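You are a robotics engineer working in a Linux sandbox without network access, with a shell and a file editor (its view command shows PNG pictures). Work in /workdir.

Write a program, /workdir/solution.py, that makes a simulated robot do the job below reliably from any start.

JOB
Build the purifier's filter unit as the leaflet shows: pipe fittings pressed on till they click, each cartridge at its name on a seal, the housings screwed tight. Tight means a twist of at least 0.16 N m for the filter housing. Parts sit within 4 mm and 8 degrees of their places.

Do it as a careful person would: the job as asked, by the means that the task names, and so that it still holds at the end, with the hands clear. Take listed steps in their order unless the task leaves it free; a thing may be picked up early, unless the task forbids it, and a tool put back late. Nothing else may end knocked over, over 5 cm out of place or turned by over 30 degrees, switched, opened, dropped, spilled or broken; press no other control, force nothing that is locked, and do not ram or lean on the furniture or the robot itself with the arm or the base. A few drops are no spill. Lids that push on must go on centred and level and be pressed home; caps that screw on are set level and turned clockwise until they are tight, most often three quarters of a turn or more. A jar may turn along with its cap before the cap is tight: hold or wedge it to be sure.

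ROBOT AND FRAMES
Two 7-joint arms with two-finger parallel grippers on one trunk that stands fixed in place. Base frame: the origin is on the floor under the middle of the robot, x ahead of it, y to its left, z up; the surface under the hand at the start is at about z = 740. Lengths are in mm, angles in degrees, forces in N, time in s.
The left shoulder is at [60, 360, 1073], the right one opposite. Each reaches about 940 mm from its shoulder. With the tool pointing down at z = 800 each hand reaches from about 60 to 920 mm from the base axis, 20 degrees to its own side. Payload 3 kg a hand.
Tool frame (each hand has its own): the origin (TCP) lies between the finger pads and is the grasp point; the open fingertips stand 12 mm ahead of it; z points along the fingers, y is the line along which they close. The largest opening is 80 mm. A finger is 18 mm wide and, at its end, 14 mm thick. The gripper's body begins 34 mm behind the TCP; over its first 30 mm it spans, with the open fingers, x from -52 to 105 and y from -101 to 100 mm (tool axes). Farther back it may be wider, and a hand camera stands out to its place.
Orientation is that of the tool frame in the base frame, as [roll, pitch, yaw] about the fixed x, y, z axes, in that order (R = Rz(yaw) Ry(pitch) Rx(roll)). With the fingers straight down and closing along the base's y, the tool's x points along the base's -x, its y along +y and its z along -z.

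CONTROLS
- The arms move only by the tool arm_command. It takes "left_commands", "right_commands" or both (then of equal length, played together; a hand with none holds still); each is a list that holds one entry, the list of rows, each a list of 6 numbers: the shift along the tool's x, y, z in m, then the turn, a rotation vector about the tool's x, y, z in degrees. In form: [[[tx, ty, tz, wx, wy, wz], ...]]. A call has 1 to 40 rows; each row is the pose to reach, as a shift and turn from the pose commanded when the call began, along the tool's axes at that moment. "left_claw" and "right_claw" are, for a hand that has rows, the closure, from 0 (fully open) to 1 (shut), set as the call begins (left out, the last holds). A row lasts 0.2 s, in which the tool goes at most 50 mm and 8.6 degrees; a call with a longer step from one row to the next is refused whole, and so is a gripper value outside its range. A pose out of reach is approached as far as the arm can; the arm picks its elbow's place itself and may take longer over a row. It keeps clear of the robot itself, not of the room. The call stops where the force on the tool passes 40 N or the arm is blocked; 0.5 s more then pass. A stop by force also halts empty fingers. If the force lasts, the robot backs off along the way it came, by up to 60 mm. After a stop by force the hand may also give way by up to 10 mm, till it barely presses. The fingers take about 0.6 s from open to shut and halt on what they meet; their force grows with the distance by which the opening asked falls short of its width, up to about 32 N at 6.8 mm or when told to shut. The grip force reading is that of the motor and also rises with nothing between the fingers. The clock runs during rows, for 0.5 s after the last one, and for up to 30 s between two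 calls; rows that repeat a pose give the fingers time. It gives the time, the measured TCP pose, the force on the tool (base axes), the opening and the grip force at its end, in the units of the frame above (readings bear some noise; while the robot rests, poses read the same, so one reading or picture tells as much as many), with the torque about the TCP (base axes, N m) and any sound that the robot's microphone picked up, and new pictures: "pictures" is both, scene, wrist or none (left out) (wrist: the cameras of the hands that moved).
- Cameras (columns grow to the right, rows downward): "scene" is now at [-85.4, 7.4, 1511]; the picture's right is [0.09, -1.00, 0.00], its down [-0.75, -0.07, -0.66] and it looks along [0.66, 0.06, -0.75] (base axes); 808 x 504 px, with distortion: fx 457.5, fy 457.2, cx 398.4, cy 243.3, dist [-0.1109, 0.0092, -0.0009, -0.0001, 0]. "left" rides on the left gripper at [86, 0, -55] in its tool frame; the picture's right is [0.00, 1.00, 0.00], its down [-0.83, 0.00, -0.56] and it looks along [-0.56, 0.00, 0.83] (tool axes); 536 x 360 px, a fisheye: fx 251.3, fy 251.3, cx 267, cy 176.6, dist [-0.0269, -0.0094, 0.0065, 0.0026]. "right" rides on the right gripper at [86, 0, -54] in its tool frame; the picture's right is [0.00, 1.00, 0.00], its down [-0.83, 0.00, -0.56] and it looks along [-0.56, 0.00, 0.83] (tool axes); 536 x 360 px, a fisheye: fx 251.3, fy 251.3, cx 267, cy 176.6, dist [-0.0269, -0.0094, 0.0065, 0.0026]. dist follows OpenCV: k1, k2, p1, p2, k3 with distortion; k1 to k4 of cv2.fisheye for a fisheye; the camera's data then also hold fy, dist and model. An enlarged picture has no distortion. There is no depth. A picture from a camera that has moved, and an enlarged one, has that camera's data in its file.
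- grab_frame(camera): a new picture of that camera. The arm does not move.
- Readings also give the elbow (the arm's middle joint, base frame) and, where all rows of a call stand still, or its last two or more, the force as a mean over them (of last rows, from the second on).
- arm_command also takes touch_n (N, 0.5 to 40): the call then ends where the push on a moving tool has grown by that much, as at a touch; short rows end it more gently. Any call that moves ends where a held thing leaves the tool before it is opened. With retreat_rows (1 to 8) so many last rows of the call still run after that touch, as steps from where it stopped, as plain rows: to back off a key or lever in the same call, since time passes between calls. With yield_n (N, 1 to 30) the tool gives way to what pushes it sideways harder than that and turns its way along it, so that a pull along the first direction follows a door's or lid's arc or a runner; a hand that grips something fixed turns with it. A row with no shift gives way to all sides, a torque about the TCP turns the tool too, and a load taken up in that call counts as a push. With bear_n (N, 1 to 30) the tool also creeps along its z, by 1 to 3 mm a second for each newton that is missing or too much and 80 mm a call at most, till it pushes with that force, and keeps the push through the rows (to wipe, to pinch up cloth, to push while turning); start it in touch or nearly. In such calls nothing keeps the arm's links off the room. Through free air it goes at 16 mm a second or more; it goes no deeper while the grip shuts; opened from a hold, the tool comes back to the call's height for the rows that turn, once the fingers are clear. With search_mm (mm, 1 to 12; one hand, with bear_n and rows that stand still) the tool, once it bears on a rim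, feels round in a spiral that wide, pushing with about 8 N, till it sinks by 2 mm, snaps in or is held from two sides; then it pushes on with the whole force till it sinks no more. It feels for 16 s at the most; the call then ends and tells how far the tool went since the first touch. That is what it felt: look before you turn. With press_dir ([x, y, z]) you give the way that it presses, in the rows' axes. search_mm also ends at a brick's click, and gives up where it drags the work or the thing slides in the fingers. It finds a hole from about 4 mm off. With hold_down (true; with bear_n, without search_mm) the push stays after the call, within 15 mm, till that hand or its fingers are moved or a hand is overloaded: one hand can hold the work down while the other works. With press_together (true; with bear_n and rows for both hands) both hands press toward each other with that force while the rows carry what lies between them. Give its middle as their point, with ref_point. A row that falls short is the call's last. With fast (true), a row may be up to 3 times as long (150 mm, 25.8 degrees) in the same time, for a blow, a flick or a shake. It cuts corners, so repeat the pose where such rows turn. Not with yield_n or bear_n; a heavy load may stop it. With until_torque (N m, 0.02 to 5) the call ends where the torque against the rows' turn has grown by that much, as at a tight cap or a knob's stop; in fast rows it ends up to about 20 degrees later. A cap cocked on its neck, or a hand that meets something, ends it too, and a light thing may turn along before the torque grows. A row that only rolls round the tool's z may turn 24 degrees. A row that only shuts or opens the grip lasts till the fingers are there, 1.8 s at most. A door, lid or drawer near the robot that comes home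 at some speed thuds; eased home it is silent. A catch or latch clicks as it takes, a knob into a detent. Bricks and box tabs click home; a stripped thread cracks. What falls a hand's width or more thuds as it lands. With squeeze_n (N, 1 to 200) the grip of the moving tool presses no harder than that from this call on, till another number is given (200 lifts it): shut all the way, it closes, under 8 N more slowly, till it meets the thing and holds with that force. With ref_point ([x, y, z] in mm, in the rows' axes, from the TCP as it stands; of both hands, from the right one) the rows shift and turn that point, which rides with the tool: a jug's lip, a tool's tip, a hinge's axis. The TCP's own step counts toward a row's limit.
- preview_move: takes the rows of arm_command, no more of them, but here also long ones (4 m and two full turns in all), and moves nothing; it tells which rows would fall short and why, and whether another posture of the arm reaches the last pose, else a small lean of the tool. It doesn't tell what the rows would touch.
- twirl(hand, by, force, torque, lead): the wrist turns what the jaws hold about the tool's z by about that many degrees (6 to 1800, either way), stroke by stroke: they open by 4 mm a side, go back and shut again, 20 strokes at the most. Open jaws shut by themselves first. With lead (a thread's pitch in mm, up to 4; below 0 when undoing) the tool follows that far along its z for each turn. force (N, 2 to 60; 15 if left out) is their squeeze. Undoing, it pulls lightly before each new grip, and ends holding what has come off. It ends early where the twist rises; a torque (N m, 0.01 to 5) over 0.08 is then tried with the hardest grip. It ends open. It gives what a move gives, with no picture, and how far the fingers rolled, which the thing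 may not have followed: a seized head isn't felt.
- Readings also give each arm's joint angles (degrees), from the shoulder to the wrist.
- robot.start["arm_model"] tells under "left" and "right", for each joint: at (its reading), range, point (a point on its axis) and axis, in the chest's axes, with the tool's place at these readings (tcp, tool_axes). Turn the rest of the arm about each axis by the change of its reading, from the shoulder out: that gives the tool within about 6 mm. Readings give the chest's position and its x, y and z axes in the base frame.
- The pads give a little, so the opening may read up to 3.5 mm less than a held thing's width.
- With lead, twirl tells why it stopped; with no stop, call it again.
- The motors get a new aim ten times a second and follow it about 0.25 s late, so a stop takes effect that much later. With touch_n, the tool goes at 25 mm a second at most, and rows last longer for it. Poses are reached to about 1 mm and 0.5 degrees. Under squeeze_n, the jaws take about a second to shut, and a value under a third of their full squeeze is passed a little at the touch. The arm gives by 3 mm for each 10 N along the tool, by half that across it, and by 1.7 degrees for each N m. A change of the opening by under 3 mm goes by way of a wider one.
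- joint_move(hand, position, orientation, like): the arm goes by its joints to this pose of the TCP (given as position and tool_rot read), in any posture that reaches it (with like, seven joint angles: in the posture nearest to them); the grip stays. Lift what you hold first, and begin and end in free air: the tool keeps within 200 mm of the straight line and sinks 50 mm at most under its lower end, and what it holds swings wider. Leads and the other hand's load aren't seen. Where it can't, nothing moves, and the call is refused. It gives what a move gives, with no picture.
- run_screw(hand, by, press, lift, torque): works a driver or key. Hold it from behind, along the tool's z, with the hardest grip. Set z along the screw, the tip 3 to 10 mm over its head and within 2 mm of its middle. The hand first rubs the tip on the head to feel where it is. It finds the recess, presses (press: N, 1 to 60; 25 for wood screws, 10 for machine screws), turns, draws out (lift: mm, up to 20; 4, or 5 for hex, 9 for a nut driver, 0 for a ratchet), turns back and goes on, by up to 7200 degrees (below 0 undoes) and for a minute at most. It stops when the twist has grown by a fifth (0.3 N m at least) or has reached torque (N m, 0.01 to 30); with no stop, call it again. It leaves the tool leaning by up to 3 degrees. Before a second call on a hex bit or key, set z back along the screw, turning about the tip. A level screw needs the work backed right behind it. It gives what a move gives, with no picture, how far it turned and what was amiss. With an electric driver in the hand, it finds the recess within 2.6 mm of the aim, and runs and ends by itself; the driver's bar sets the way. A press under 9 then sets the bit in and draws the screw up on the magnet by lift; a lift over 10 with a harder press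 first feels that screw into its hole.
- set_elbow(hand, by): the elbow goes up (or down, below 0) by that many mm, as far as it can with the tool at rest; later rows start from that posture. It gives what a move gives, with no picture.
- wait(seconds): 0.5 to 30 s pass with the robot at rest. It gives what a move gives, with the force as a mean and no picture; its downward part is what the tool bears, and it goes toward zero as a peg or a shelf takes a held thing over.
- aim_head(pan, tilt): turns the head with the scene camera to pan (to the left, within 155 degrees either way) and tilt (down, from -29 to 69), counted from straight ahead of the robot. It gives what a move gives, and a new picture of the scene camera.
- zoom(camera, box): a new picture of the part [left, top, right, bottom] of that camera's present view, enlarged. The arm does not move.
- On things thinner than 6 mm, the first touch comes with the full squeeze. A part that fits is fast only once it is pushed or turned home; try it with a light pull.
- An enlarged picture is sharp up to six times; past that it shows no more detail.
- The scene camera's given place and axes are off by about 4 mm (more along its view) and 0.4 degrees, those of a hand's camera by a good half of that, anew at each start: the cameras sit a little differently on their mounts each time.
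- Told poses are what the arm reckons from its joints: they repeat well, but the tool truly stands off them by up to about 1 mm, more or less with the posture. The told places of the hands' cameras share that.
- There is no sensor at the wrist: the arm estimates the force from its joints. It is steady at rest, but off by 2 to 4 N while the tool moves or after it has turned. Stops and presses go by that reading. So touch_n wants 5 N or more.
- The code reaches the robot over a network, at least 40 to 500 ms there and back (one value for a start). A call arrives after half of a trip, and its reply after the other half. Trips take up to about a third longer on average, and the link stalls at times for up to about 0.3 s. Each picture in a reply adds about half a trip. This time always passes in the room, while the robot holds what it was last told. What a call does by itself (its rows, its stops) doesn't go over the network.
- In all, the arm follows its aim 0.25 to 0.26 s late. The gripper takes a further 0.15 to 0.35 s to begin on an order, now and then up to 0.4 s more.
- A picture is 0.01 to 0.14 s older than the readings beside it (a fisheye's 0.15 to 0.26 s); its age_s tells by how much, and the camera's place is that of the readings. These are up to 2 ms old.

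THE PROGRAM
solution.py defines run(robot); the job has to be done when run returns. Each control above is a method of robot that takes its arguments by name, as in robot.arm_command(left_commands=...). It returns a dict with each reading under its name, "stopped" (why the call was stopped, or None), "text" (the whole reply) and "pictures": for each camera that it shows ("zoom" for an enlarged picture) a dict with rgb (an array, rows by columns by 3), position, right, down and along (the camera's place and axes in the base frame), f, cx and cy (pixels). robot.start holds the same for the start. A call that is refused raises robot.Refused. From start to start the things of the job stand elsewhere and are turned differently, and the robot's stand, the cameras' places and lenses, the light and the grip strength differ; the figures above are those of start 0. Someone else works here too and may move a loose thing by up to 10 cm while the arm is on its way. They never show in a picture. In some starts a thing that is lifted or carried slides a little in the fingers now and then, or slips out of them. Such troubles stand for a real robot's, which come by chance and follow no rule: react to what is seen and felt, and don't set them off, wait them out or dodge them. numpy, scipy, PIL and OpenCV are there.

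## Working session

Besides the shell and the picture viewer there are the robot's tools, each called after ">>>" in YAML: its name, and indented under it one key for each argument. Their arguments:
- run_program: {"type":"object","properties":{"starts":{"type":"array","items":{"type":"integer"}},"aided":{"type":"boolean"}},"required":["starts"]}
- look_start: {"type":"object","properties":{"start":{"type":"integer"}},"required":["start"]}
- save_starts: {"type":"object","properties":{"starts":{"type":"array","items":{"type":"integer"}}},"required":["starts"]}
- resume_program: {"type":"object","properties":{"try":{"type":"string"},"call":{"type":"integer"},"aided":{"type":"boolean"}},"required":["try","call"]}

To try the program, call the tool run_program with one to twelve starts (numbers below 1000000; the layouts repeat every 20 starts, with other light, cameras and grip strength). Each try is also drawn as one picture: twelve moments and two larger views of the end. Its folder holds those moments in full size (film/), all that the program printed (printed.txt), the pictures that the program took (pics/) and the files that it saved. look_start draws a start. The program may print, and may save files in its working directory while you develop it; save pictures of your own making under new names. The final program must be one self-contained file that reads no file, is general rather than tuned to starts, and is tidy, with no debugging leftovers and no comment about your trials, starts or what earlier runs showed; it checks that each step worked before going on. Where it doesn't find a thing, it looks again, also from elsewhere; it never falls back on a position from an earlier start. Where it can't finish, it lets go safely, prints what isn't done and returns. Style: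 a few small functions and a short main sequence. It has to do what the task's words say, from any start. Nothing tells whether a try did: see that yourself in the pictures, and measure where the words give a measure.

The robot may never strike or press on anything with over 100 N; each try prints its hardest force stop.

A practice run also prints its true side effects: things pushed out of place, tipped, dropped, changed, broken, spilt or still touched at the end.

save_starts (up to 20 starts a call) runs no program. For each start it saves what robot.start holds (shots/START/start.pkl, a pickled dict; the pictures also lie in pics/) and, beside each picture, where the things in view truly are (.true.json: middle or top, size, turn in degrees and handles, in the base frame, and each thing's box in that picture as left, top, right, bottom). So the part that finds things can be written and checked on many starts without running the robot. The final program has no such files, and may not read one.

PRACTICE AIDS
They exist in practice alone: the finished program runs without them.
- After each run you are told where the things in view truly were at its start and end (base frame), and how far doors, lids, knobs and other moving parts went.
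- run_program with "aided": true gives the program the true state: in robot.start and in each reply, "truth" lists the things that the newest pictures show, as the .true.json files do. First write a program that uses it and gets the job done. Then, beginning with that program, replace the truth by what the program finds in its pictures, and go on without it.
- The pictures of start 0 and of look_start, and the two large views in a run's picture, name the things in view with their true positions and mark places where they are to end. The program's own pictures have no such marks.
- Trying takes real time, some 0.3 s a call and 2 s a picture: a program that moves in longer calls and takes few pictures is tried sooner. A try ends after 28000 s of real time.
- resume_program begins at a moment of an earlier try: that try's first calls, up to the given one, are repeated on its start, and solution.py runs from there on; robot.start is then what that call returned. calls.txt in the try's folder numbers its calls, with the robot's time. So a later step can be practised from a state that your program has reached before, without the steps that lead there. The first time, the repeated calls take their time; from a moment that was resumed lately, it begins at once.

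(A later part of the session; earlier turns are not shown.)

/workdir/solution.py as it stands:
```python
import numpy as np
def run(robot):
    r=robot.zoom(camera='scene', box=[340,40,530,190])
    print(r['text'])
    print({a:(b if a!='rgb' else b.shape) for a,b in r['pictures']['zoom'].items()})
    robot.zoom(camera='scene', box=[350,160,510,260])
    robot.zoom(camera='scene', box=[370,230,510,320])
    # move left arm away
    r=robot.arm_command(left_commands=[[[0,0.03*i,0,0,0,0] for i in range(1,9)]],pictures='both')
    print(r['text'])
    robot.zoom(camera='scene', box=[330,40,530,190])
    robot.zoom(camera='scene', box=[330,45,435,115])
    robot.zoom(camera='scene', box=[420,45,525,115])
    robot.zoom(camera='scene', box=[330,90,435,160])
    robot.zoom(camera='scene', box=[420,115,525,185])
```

View /workdir/dev/a.png

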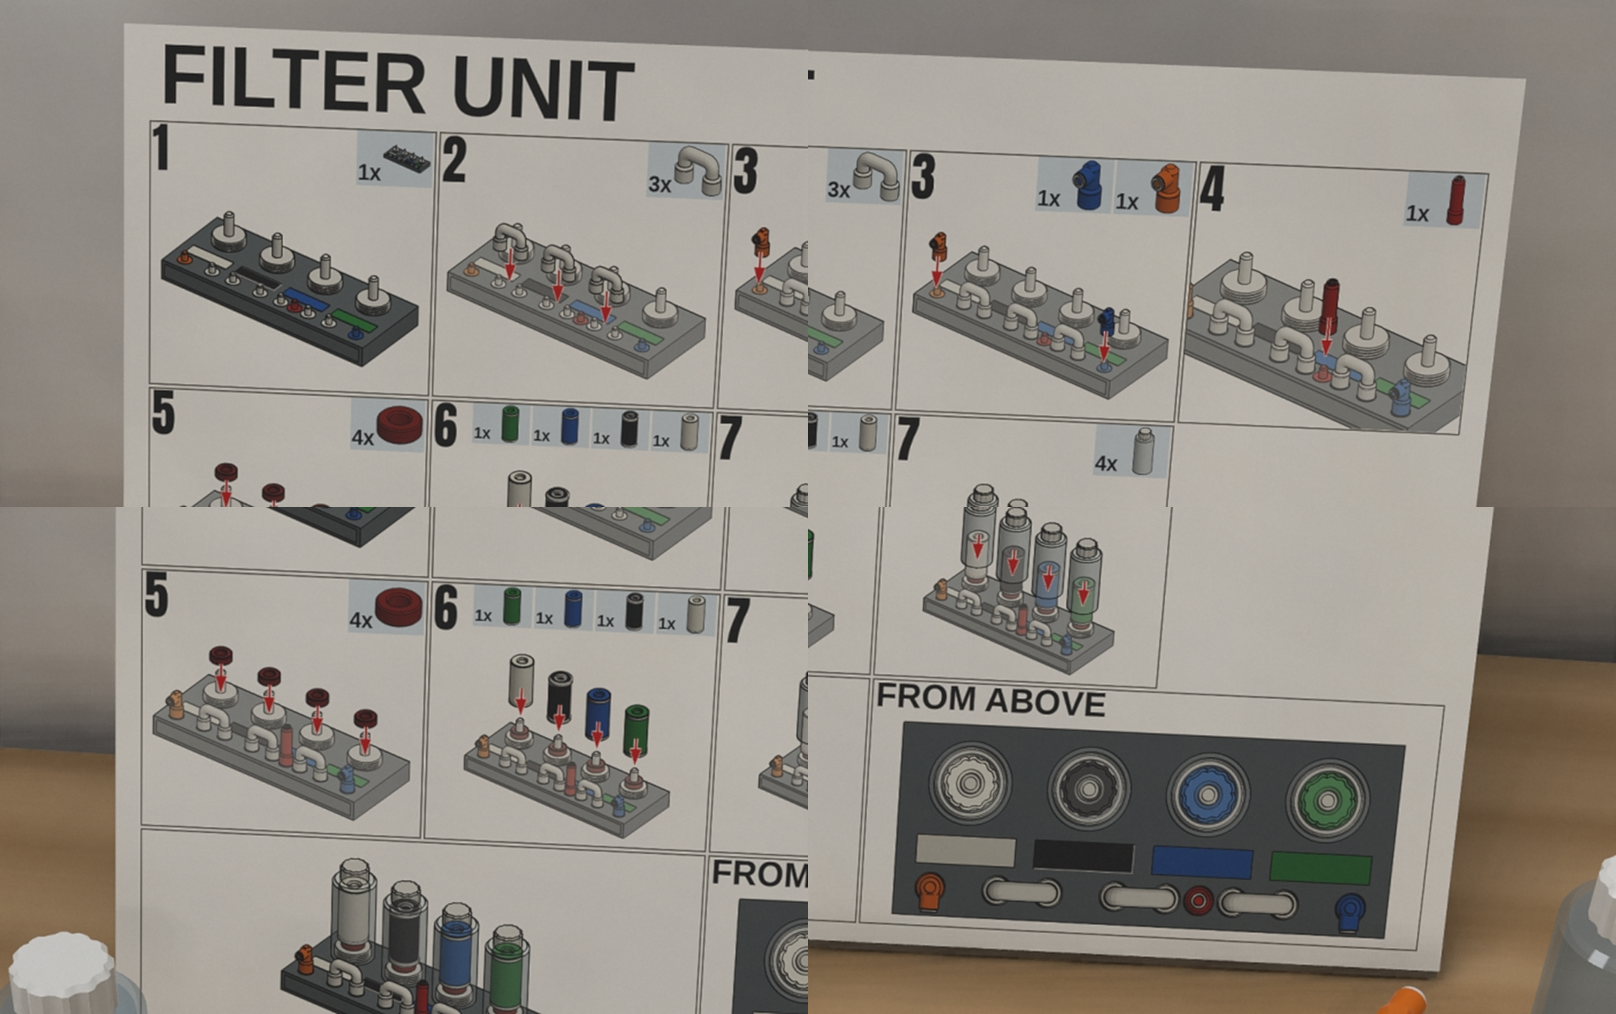

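View /workdir/dev/b.png

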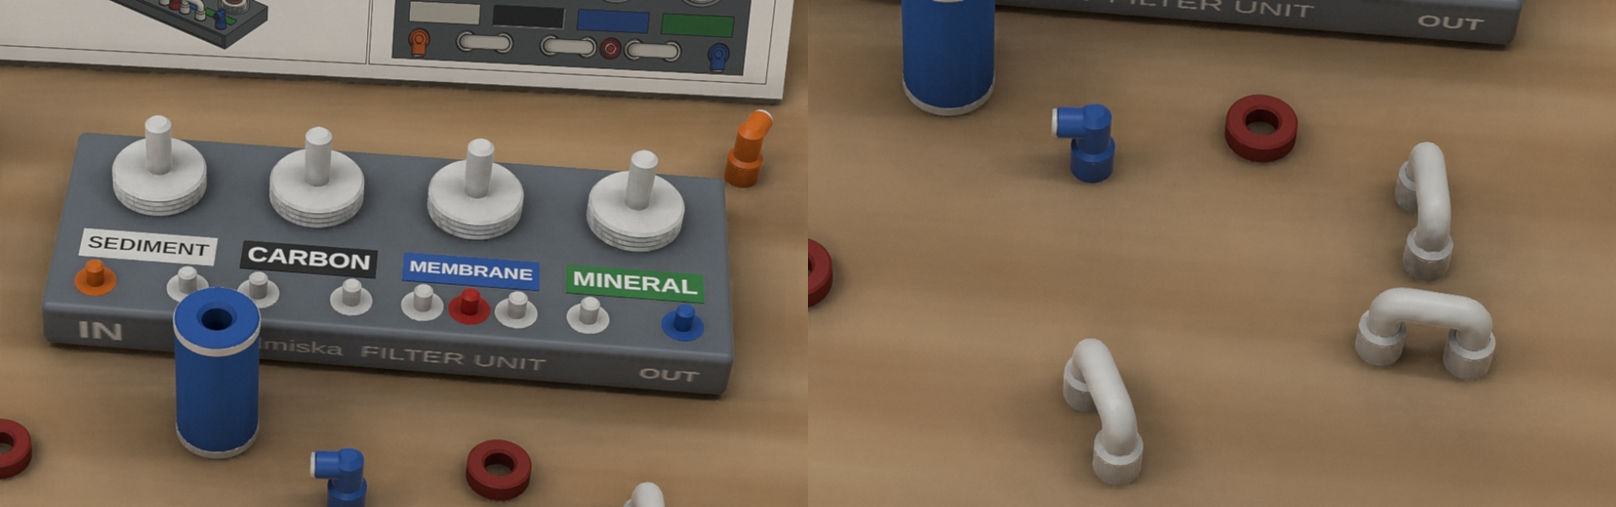

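```bash
cd /workdir; python3 -c "
import json,glob,pickle
for s in range(20):
    T={}
    for c in ['scene','left','right']:
        for t in json.load(open(f'shots/{s}/pics/000_{c}.true.json'))['things']:
            T[(t['name'],tuple(t['centre']))]=t
    st=pickle.load(open(f'shots/{s}/start.pkl','rb'))
    print(s, len(T), st['left_position'],st['right_position'],st['head pan, tilt'], st['chest position'])
    print('   ', '; '.join(f\"{t['name'].replace('cartridge','').replace('rubber ','').replace('filter ','').replace(' pipe','')} {int(t['centre'][0])},{int(t['centre'][1])}\"+(f\" y{t['yaw']} z{t['foot_top_z']}\" if 'base' in t['name'] else '') for k,t in sorted(T.items())))
"
```

```text
0 16 [495.8, 192.3, 1094.4] [437.7, -298.2, 1017.8] [5.4, 48.7] [-0.1, 0.0, 1073.1]
    carbon  527,293; base 683,13 y-90.0 z[740.0, 808.0]; housing 653,265; housing 743,238; housing 745,-219; housing 838,-296; link 426,12; link 470,-103; link 528,-103; membrane  583,84; mineral  648,-281; seal 405,-273; seal 479,130; seal 557,177; seal 568,-41; sediment  569,-233
1 16 [596.3, 203.7, 1016.4] [587.1, -288.6, 1091.6] [1.2, 48.0] [-0.0, -0.0, 1073.0]
    carbon  676,293; base 682,-7 y-89.0 z[740.0, 808.0]; housing 615,-253; housing 766,195; housing 781,300; housing 839,-330; link 383,-127; link 469,-109; link 518,89; membrane  661,207; mineral  752,-299; seal 357,158; seal 437,-247; seal 538,144; seal 602,-327; sediment  555,-159
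2 16 [463.7, 306.6, 1061.4] [557.0, -112.3, 990.7] [9.2, 48.5] [0.2, 0.1, 1073.1]
    carbon  560,379; base 705,125 y-87.0 z[740.0, 808.0]; housing 666,393; housing 701,-99; housing 758,464; housing 847,-86; link 473,217; link 547,67; link 581,151; membrane  546,257; mineral  507,-96; seal 381,-19; seal 409,-76; seal 454,280; seal 507,436; sediment  559,4
3 16 [571.3, 243.0, 1049.8] [541.5, -298.9, 1028.4] [4.2, 44.5] [-0.0, 0.0, 1073.1]
    carbon  704,333; base 797,44 y-89.0 z[740.0, 808.0]; housing 756,249; housing 761,-177; housing 808,354; housing 847,-182; link 546,-25; link 680,28; link 686,107; membrane  677,185; mineral  713,-258; seal 519,167; seal 551,-209; seal 603,-227; seal 657,254; sediment  664,-126
4 16 [574.2, 333.8, 1084.1] [657.0, -217.9, 1052.3] [5.1, 47.6] [0.0, 0.1, 1072.9]
    carbon  625,360; base 707,143 y-90.0 z[740.0, 808.0]; housing 710,-69; housing 726,387; housing 813,398; housing 824,-16; link 469,105; link 577,-97; link 607,171; membrane  605,253; mineral  718,-169; seal 423,-26; seal 474,432; seal 487,-91; seal 559,321; sediment  581,2
5 16 [610.4, 322.7, 998.0] [547.4, -187.3, 1066.5] [6.3, 46.7] [0.0, 0.1, 1073.0]
    carbon  593,428; base 725,135 y-90.0 z[740.0, 808.0]; housing 724,-119; housing 754,363; housing 822,-101; housing 853,384; link 480,308; link 482,164; link 495,238; membrane  585,196; mineral  625,-151; seal 434,7; seal 499,379; seal 529,-94; seal 597,300; sediment  599,-44
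6 16 [514.3, 382.4, 998.2] [600.9, -146.8, 1043.8] [9.7, 48.8] [0.1, 0.0, 1073.0]
    carbon  500,369; base 689,148 y-90.0 z[740.0, 808.0]; housing 657,391; housing 665,-96; housing 757,-120; housing 881,411; link 439,246; link 448,32; link 548,146; membrane  581,374; mineral  577,-100; seal 387,-121; seal 427,385; seal 432,-49; seal 545,248; sediment  507,-48
7 16 [578.0, 376.6, 1033.2] [407.7, -53.4, 1073.8] [16.2, 51.4] [-0.1, 0.0, 1073.1]
    carbon  701,460; base 675,185 y-90.0 z[740.0, 808.0]; housing 649,385; housing 663,-37; housing 767,423; housing 831,-98; link 395,141; link 435,262; link 505,216; membrane  553,354; mineral  554,-104; seal 351,348; seal 363,-95; seal 375,16; seal 506,472; sediment  550,97
8 16 [471.0, 262.2, 1021.0] [547.6, -246.6, 987.1] [8.0, 47.4] [0.2, 0.3, 1073.0]
    carbon  615,360; base 747,71 y-84.0 z[740.0, 808.0]; housing 766,288; housing 777,-155; housing 806,-254; housing 929,349; link 497,150; link 516,54; link 566,-22; membrane  653,283; mineral  663,-266; seal 419,295; seal 476,-124; seal 523,-42; seal 601,183; sediment  600,47
9 16 [594.9, 279.4, 1053.6] [510.6, -157.6, 1072.1] [0.3, 48.4] [0.1, -0.0, 1073.0]
    carbon  592,296; base 725,47 y-90.0 z[740.0, 808.0]; housing 721,309; housing 751,-262; housing 751,-163; housing 830,289; link 463,-6; link 538,-40; link 565,106; membrane  600,37; mineral  638,-223; seal 383,199; seal 453,240; seal 478,-188; seal 566,-243; sediment  606,-42
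10 16 [628.8, 263.6, 1034.1] [496.6, -204.6, 1026.1] [15.3, 50.4] [-0.0, 0.0, 1073.0]
    carbon  598,402; base 715,107 y-106.0 z[740.0, 808.0]; housing 674,-116; housing 690,340; housing 798,-155; housing 856,413; link 483,220; link 500,124; link 534,225; membrane  532,307; mineral  556,-159; seal 351,121; seal 396,212; seal 438,436; seal 493,-99; sediment  548,-2
11 16 [655.7, 236.6, 1013.2] [635.5, -243.0, 1002.5] [6.7, 47.8] [0.0, -0.1, 1073.0]
    carbon  623,353; base 743,30 y-78.0 z[740.0, 808.0]; housing 725,-202; housing 743,262; housing 818,-237; housing 827,244; link 478,29; link 579,220; link 601,-48; membrane  584,159; mineral  591,-263; seal 456,-256; seal 477,203; seal 502,-145; seal 552,68; sediment  623,-175
12 16 [580.4, 186.4, 1010.5] [604.6, -233.7, 989.3] [2.9, 47.8] [0.1, -0.0, 1073.2]
    carbon  625,298; base 684,-6 y-87.0 z[740.0, 808.0]; housing 591,227; housing 746,237; housing 754,-224; housing 845,-290; link 390,-29; link 524,-101; link 530,22; membrane  477,31; mineral  560,-208; seal 406,-197; seal 480,-190; seal 492,144; seal 560,89; sediment  678,-292
13 16 [584.3, 156.5, 989.1] [519.6, -259.7, 1040.7] [-5.8, 46.7] [-0.1, 0.1, 1073.0]
    carbon  599,308; base 712,-2 y-87.0 z[740.0, 808.0]; housing 677,255; housing 690,-209; housing 757,283; housing 779,-262; link 515,-98; link 536,-4; link 594,45; membrane  536,151; mineral  643,-290; seal 407,-171; seal 448,-336; seal 481,265; seal 553,78; sediment  575,-288
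14 16 [475.3, 274.8, 1004.8] [498.4, -170.7, 1022.4] [6.5, 48.0] [-0.1, -0.1, 1073.1]
    carbon  552,450; base 683,137 y-94.0 z[740.0, 808.0]; housing 637,356; housing 680,-90; housing 727,374; housing 771,-163; link 368,124; link 533,87; link 563,192; membrane  547,356; mineral  637,-175; seal 424,-154; seal 452,325; seal 501,196; seal 557,-148; sediment  576,-82
15 16 [460.0, 238.5, 1012.2] [551.4, -163.9, 1065.0] [1.1, 46.5] [0.1, 0.1, 1073.0]
    carbon  562,262; base 745,42 y-98.0 z[740.0, 808.0]; housing 741,304; housing 760,-222; housing 862,-244; housing 863,316; link 458,103; link 461,-92; link 489,11; membrane  605,84; mineral  603,-205; seal 393,-157; seal 455,262; seal 569,-14; seal 629,355; sediment  600,-141
16 16 [650.5, 200.9, 1041.4] [614.0, -292.3, 1064.9] [2.7, 48.4] [0.1, -0.0, 1073.0]
    carbon  593,320; base 704,77 y-88.0 z[740.0, 808.0]; housing 691,-183; housing 707,287; housing 800,343; housing 826,-178; link 380,16; link 433,127; link 516,10; membrane  533,213; mineral  598,-170; seal 350,217; seal 426,-136; seal 537,-50; seal 544,138; sediment  597,-35
17 16 [493.4, 170.4, 1085.0] [635.4, -241.0, 998.3] [6.1, 49.2] [-0.1, -0.1, 1073.0]
    carbon  546,336; base 701,42 y75.0 z[740.0, 808.0]; housing 701,-234; housing 726,289; housing 775,-220; housing 829,313; link 484,-44; link 552,94; link 555,25; membrane  642,309; mineral  527,-195; seal 343,-92; seal 353,223; seal 408,-146; seal 529,154; sediment  520,-118
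18 16 [597.6, 290.9, 998.7] [509.1, -256.2, 992.9] [9.5, 46.5] [-0.1, 0.1, 1073.1]
    carbon  698,425; base 738,96 y91.0 z[740.0, 808.0]; housing 674,318; housing 713,-134; housing 799,380; housing 926,-171; link 495,160; link 522,56; link 568,141; membrane  620,229; mineral  800,-183; seal 529,229; seal 534,-14; seal 545,359; seal 598,-200; sediment  644,-106
19 16 [604.9, 271.8, 1011.1] [583.9, -185.8, 1062.2] [-0.3, 51.6] [0.1, -0.0, 1073.1]
    carbon  397,306; base 712,97 y-97.0 z[740.0, 808.0]; housing 664,337; housing 674,-114; housing 776,375; housing 792,-189; link 482,193; link 507,86; link 545,-1; membrane  584,200; mineral  658,-211; seal 307,252; seal 337,155; seal 421,-75; seal 444,57; sediment  570,-138
```

```bash
cd /workdir; python3 -c "
from PIL import Image
import json
for g in range(2):
    im=Image.new('RGB',(3*660,4*500)) 
    for i in range(10):
        s=g*10+i
        t=[t for t in json.load(open(f'shots/{s}/pics/000_scene.true.json'))['things'] if 'base' in t['name']][0]
        b=t['box']; cx=(b[0]+b[2])//2; cy=(b[1]+b[3])//2
        c=Image.open(f'shots/{s}/pics/000_scene.png').crop((cx-180,cy-110,cx+180,cy+160)).resize((660,495),Image.LANCZOS)
        im.paste(c,((i%3)*660,(i//3)*500))
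    im.save(f'dev/m{g}.png')
"
```

```text
(no output)
```

View /workdir/dev/m0.png

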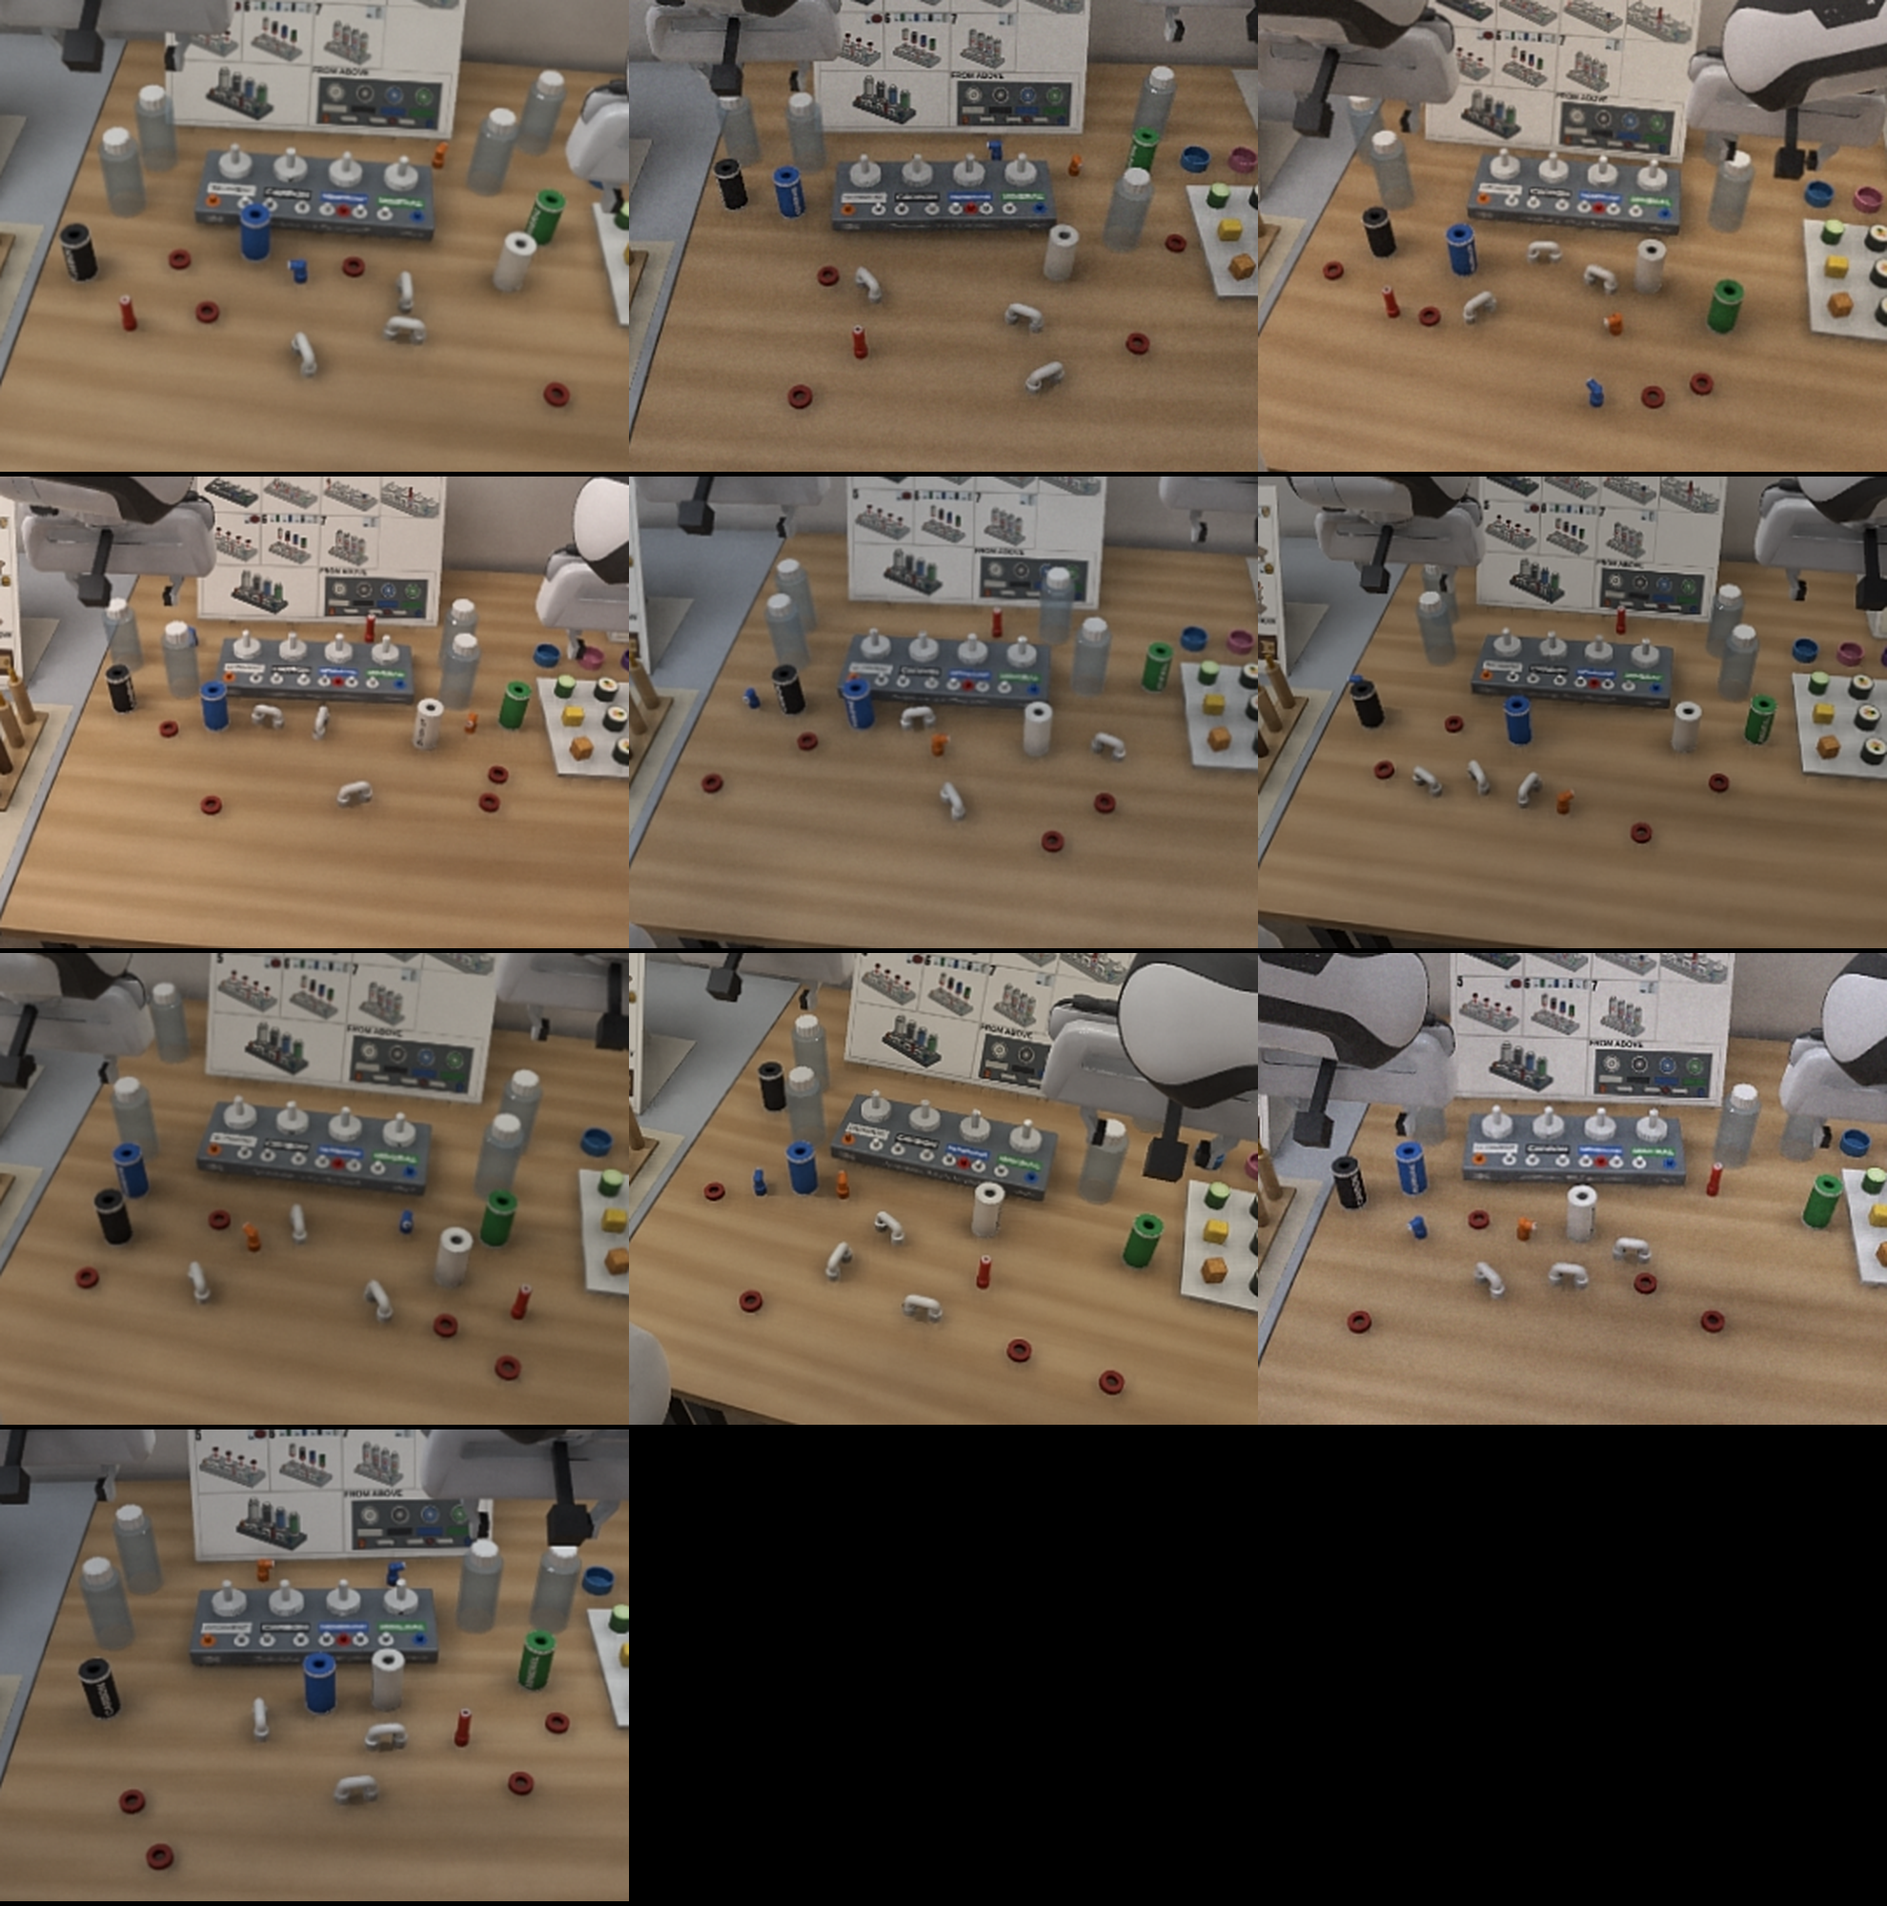

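View /workdir/dev/m1.png

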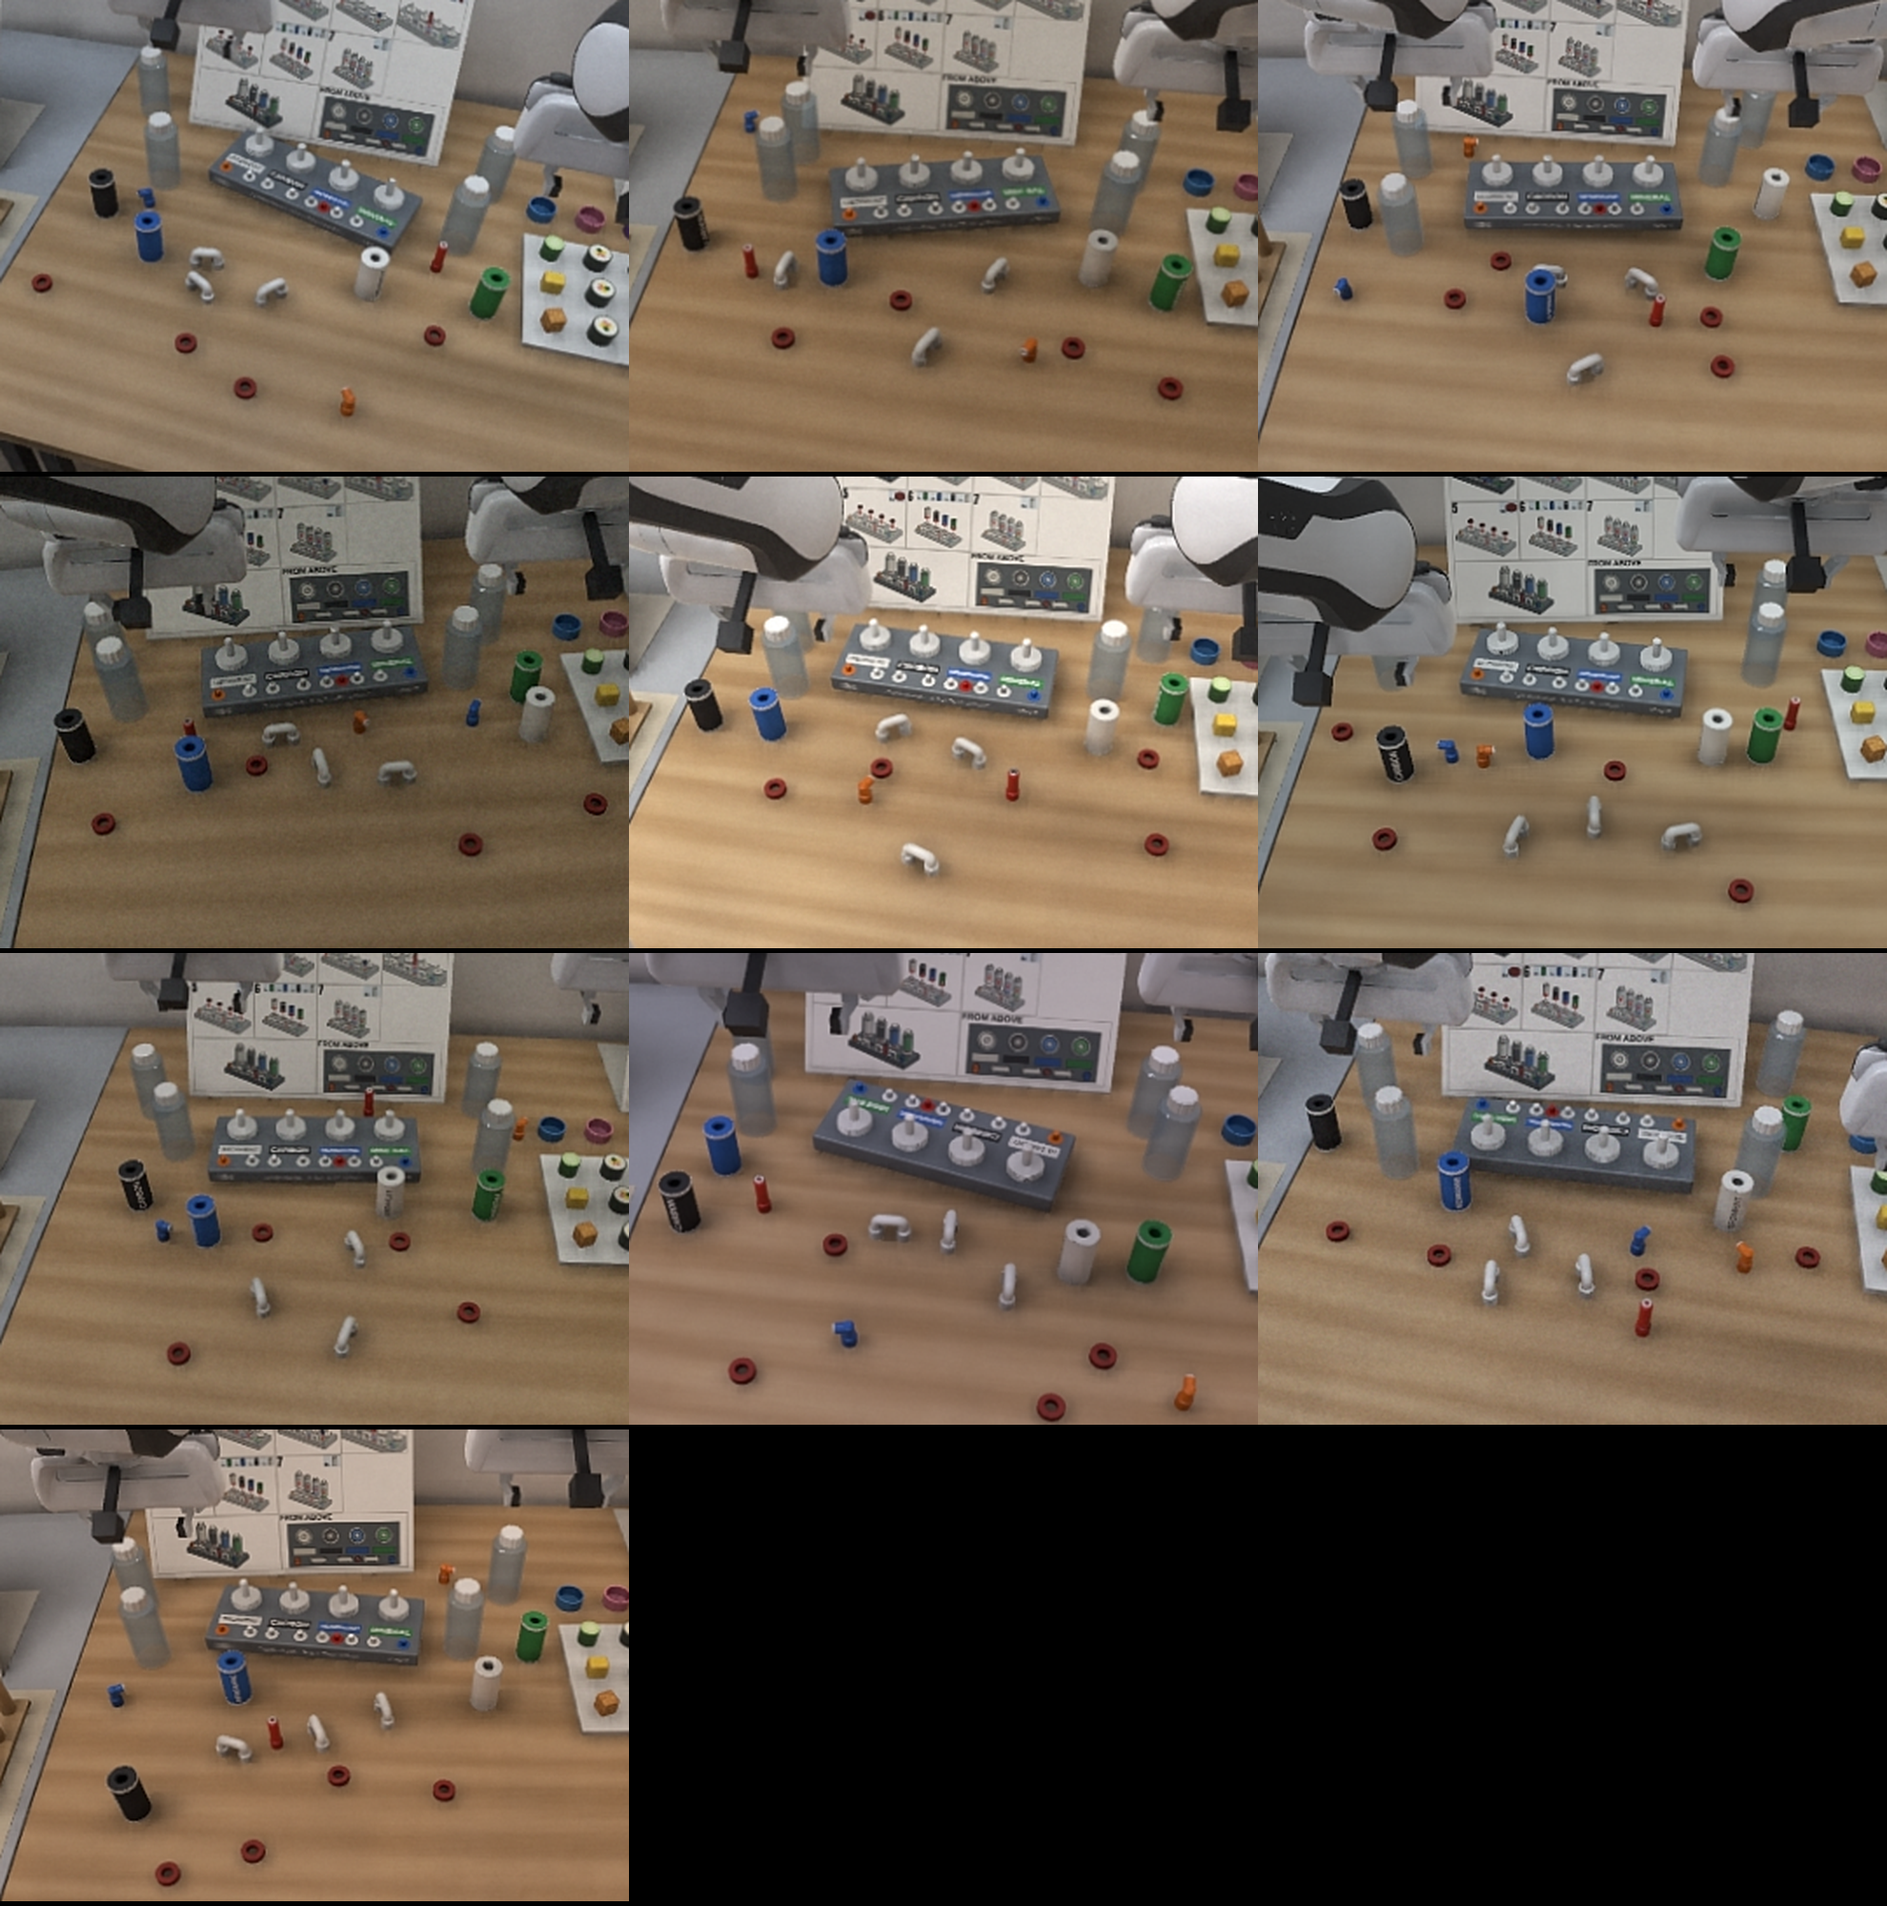

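```bash
cd /workdir; python3 -c "import numpy,scipy,cv2,PIL,sys;print(sys.version,numpy.__version__,scipy.__version__,cv2.__version__)"; pip list 2>/dev/null | head -40
cat > dev/lib0.py <<'E'
import numpy as np, pickle
from scipy.spatial.transform import Rotation as Rot
class Bot:
    def __init__(s, robot):
        s.r=robot; s.last=robot.start; s.log=[]
    def keep(s,r):
        if 'left_position' in r: s.last=r
        return r
    def pose(s,h):
        return np.array(s.last[h+'_position'],float), Rot.from_euler('xyz',s.last[h+'_tool_rot'],degrees=True).as_matrix()
    def move(s,h,p=None,R=None,step=40,hold=0,**kw):
        p0,R0=s.pose(h)
        p=p0 if p is None else np.array(p,float); R=R0 if R is None else R
        d=R0.T@(p-p0); w=Rot.from_matrix(R0.T@R).as_rotvec(degrees=True)
        n=int(max(1,np.ceil(np.linalg.norm(d)/step),np.ceil(np.linalg.norm(w)/8)))
        rows=[list(d*i/n/1000)+list(w*i/n) for i in range(1,n+1)]
        rows+=[rows[-1]]*hold
        if 'claw' in kw: kw[h+'_claw']=kw.pop('claw')
        return s.keep(s.r.arm_command(**{h+'_commands':[rows]},**kw))
    def brief(s,h,tag=''):
        r=s.last
        extra=[l for l in r['text'].split('\n') if not l.startswith(('left_','right_','chest','head','t:','left joints','right joints'))]
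        print(tag,'t',r['t'],r[h+'_position'],r[h+'_tool_rot'],'F',r[h+'_wrist_force'],'M',r[h+'_moment'],'gap',r[h+'_finger_gap'],r[h+'_gripper_force'],r['stopped'],extra)
def down(yaw,tilt=0):
    return Rot.from_euler('z',yaw,degrees=True).as_matrix()@Rot.from_euler('y',-tilt,degrees=True).as_matrix()@np.diag([-1.,1,-1])
E
cat > dev/e1.py <<'E'
def run(robot):
    b=Bot(robot)
    print([t['name'] for t in robot.start['truth']] if isinstance(robot.start['truth'],list) else robot.start['truth'])
    def z(c,box):
        r=robot.zoom(camera=c,box=box); print(r.keys()); print(r.get('truth'))
    z('scene',[370,230,510,320])
    b.move('right',[400,-400,1020])
    b.move('left',[690,13,900],down(0),pictures='both'); b.brief('left')
    print(b.last.keys()); print(b.last['truth'])
    robot.zoom(camera='left',box=[130,70,400,250])
    b.move('left',[690,90,870],down(0),pictures='wrist'); b.brief('left')
    robot.zoom(camera='left',box=[150,60,390,220])
    b.move('left',[690,-60,870],down(0),pictures='wrist'); b.brief('left')
    robot.zoom(camera='left',box=[150,60,390,220])
    b.move('left',[560,13,880],down(0),pictures='wrist'); b.brief('left')
    robot.zoom(camera='left',box=[150,60,390,220])
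    b.move('left',[450,100,1000],down(0)); b.brief('left')
    robot.aim_head(pan=10,tilt=42)
    for yaw in [0,90]:
        b.move('left',[450,100,1000],down(yaw),pictures='scene'); b.brief('left')
        robot.zoom(camera='scene',box=[260,130,540,310])
E
cat dev/lib0.py dev/e1.py > solution.py
```

```text
3.13.15 (main, Aug  5 2026, 12:25:43) [GCC 15.3.0] 2.3.5 1.16.1 4.12.0
```

>>> run_program:
  starts: [0]
  aided: true

```text
start 0: the program ran to its end; ended at 17 s after 16 calls; force stops 0; side effects: none; picture: runs/003_start0/film.png
truly, at the start (base frame, mm): filter base middle [683.0, 13.0, 774.0], turned -90.0 degrees; rubber seal middle [479.0, 130.0, 745.0], turned -145.0 degrees; sediment cartridge middle [569.0, -233.0, 776.0], turned -21.0 degrees; rubber seal middle [568.0, -41.0, 745.0], turned 40.0 degrees; carbon cartridge middle [527.0, 293.0, 776.0], turned -108.0 degrees; rubber seal middle [557.0, 177.0, 745.0], turned -178.0 degrees; membrane cartridge middle [583.0, 84.0, 776.0], turned 85.0 degrees; rubber seal middle [405.0, -273.0, 745.0], turned 121.0 degrees; mineral cartridge middle [648.0, -281.0, 776.0], turned -151.0 degrees; filter housing middle [653.0, 265.0, 800.0], turned -149.0 degrees; filter housing middle [745.0, -219.0, 800.0], turned -83.0 degrees; filter housing middle [743.0, 238.0, 800.0], turned -101.0 degrees; filter housing middle [838.0, -296.0, 800.0], turned -135.0 degrees; link pipe middle [528.0, -103.0, 757.0], turned 5.0 degrees; link pipe middle [426.0, 12.0, 757.0], turned 24.0 degrees; link pipe middle [470.0, -103.0, 757.0], turned -95.0 degrees
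truly, at the end (base frame, mm): filter base middle [683.0, 13.0, 774.0], turned -90.0 degrees; rubber seal middle [479.0, 130.0, 745.0], turned -145.0 degrees; sediment cartridge middle [569.0, -233.0, 776.0], turned -21.0 degrees; rubber seal middle [568.0, -41.0, 745.0], turned 40.0 degrees; carbon cartridge middle [527.0, 293.0, 776.0], turned -108.0 degrees; rubber seal middle [557.0, 177.0, 745.0], turned -178.0 degrees; membrane cartridge middle [583.0, 84.0, 776.0], turned 85.0 degrees; rubber seal middle [405.0, -273.0, 745.0], turned 121.0 degrees; mineral cartridge middle [648.0, -281.0, 776.0], turned -151.0 degrees; filter housing middle [653.0, 265.0, 800.0], turned -149.0 degrees; filter housing middle [745.0, -219.0, 800.0], turned -83.0 degrees; filter housing middle [743.0, 238.0, 800.0], turned -101.0 degrees; filter housing middle [838.0, -296.0, 800.0], turned -135.0 degrees; link pipe middle [528.0, -103.0, 757.0], turned 5.0 degrees; link pipe middle [426.0, 12.0, 757.0], turned 24.0 degrees; link pipe middle [470.0, -103.0, 757.0], turned -95.0 degrees
0], 'size': [28.0, 28.0, 10.0], 'yaw': 40.0, 'tilt': 0, 'foot_top_z': [740.0, 750.0]}, {'name': 'carbon cartridge', 'centre': [527.0, 293.0, 776.0], 'size': [36.0, 36.0, 72.0], 'yaw': -108.0, 'tilt': 0, 'foot_top_z': [740.0, 812.0]}, {'name': 'rubber seal', 'centre': [557.0, 177.0, 745.0], 'size': [28.0, 28.0, 10.0], 'yaw': -178.0, 'tilt': 0, 'foot_top_z': [740.0, 750.0]}, {'name': 'membrane cartridge', 'centre': [583.0, 84.0, 776.0], 'size': [36.0, 36.0, 72.0], 'yaw': 85.0, 'tilt': 0, 'foot_top_z': [740.0, 812.0]}, {'name': 'rubber seal', 'centre': [405.0, -273.0, 745.0], 'size': [28.0, 28.0, 10.0], 'yaw': 121.0, 'tilt': 0, 'foot_top_z': [740.0, 750.0]}, {'name': 'mineral cartridge', 'centre': [648.0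, -281.0, 776.0], 'size': [36.0, 36.0, 72.0], 'yaw': -151.0, 'tilt': 0, 'foot_top_z': [740.0, 812.0]}, {'name': 'filter housing', 'centre': [653.0, 265.0, 800.0], 'size': [52.0, 52.0, 120.0], 'yaw': -149.0, 'tilt': 0, 'foot_top_z': [740.0, 860.0]}, {'name': 'filter housing', 'centre': [745.0, -219.0, 800.0], 'size': [52.0, 52.0, 120.0], 'yaw': -83.0, 'tilt': 0, 'foot_top_z': [740.0, 860.0]}, {'name': 'filter housing', 'centre': [743.0, 238.0, 800.0], 'size': [52.0, 52.0, 120.0], 'yaw': -101.0, 'tilt': 0, 'foot_top_z': [740.0, 860.0]}, {'name': 'filter housing', 'centre': [838.0, -296.0, 800.0], 'size': [52.0, 52.0, 120.0], 'yaw': -135.0, 'tilt': 0, 'foot_top_z': [740.0, 860.0]}, {'name': 'link pipe', 'centre': [528.0, -103.0, 757.0], 'size': [49.0, 17.0, 34.0], 'yaw': 5.0, 'tilt': 0, 'foot_top_z': [740.0, 774.0]}, {'name': 'link pipe', 'centre': [426.0, 12.0, 757.0], 'size': [49.0, 17.0, 34.0], 'yaw': 24.0, 'tilt': 0, 'foot_top_z': [740.0, 774.0]}, {'name': 'link pipe', 'centre': [470.0, -103.0, 757.0], 'size': [49.0, 17.0, 34.0], 'yaw': -95.0, 'tilt': 0, 'foot_top_z': [740.0, 774.0]}]
 t 5.6 [690.5, 89.0, 870.0] [-179.9, 0.1, 179.9] F [0.4, -1.0, -1.0] M [0.12, 0.14, -0.14] gap 80.0 0.0 None []
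 t 7.3 [691.0, -58.7, 870.0] [179.8, 0.0, -179.9] F [0.1, 0.9, -2.0] M [-0.12, -0.12, -0.05] gap 80.0 0.1 None []
 t 9.3 [560.0, 13.0, 879.6] [-179.9, 0.1, -180.0] F [0.0, -0.8, -1.8] M [0.25, 0.07, -0.02] gap 80.0 0.0 None []
 t 11.3 [449.6, 100.2, 999.2] [-179.9, 0.2, -180.0] F [-0.6, 0.7, -1.1] M [-0.1, -0.02, -0.07] gap 80.0 0.1 None []
 t 13.4 [450.5, 100.3, 1000.8] [-180.0, 0.0, -180.0] F [-0.4, 0.1, -2.0] M [-0.07, -0.13, -0.14] gap 80.0 0.1 None []
 t 16.9 [449.6, 99.8, 1000.2] [179.6, 0.0, -90.1] F [-1.4, -2.2, -1.1] M [0.22, -0.07, -0.2] gap 80.0 0.0 None []
```

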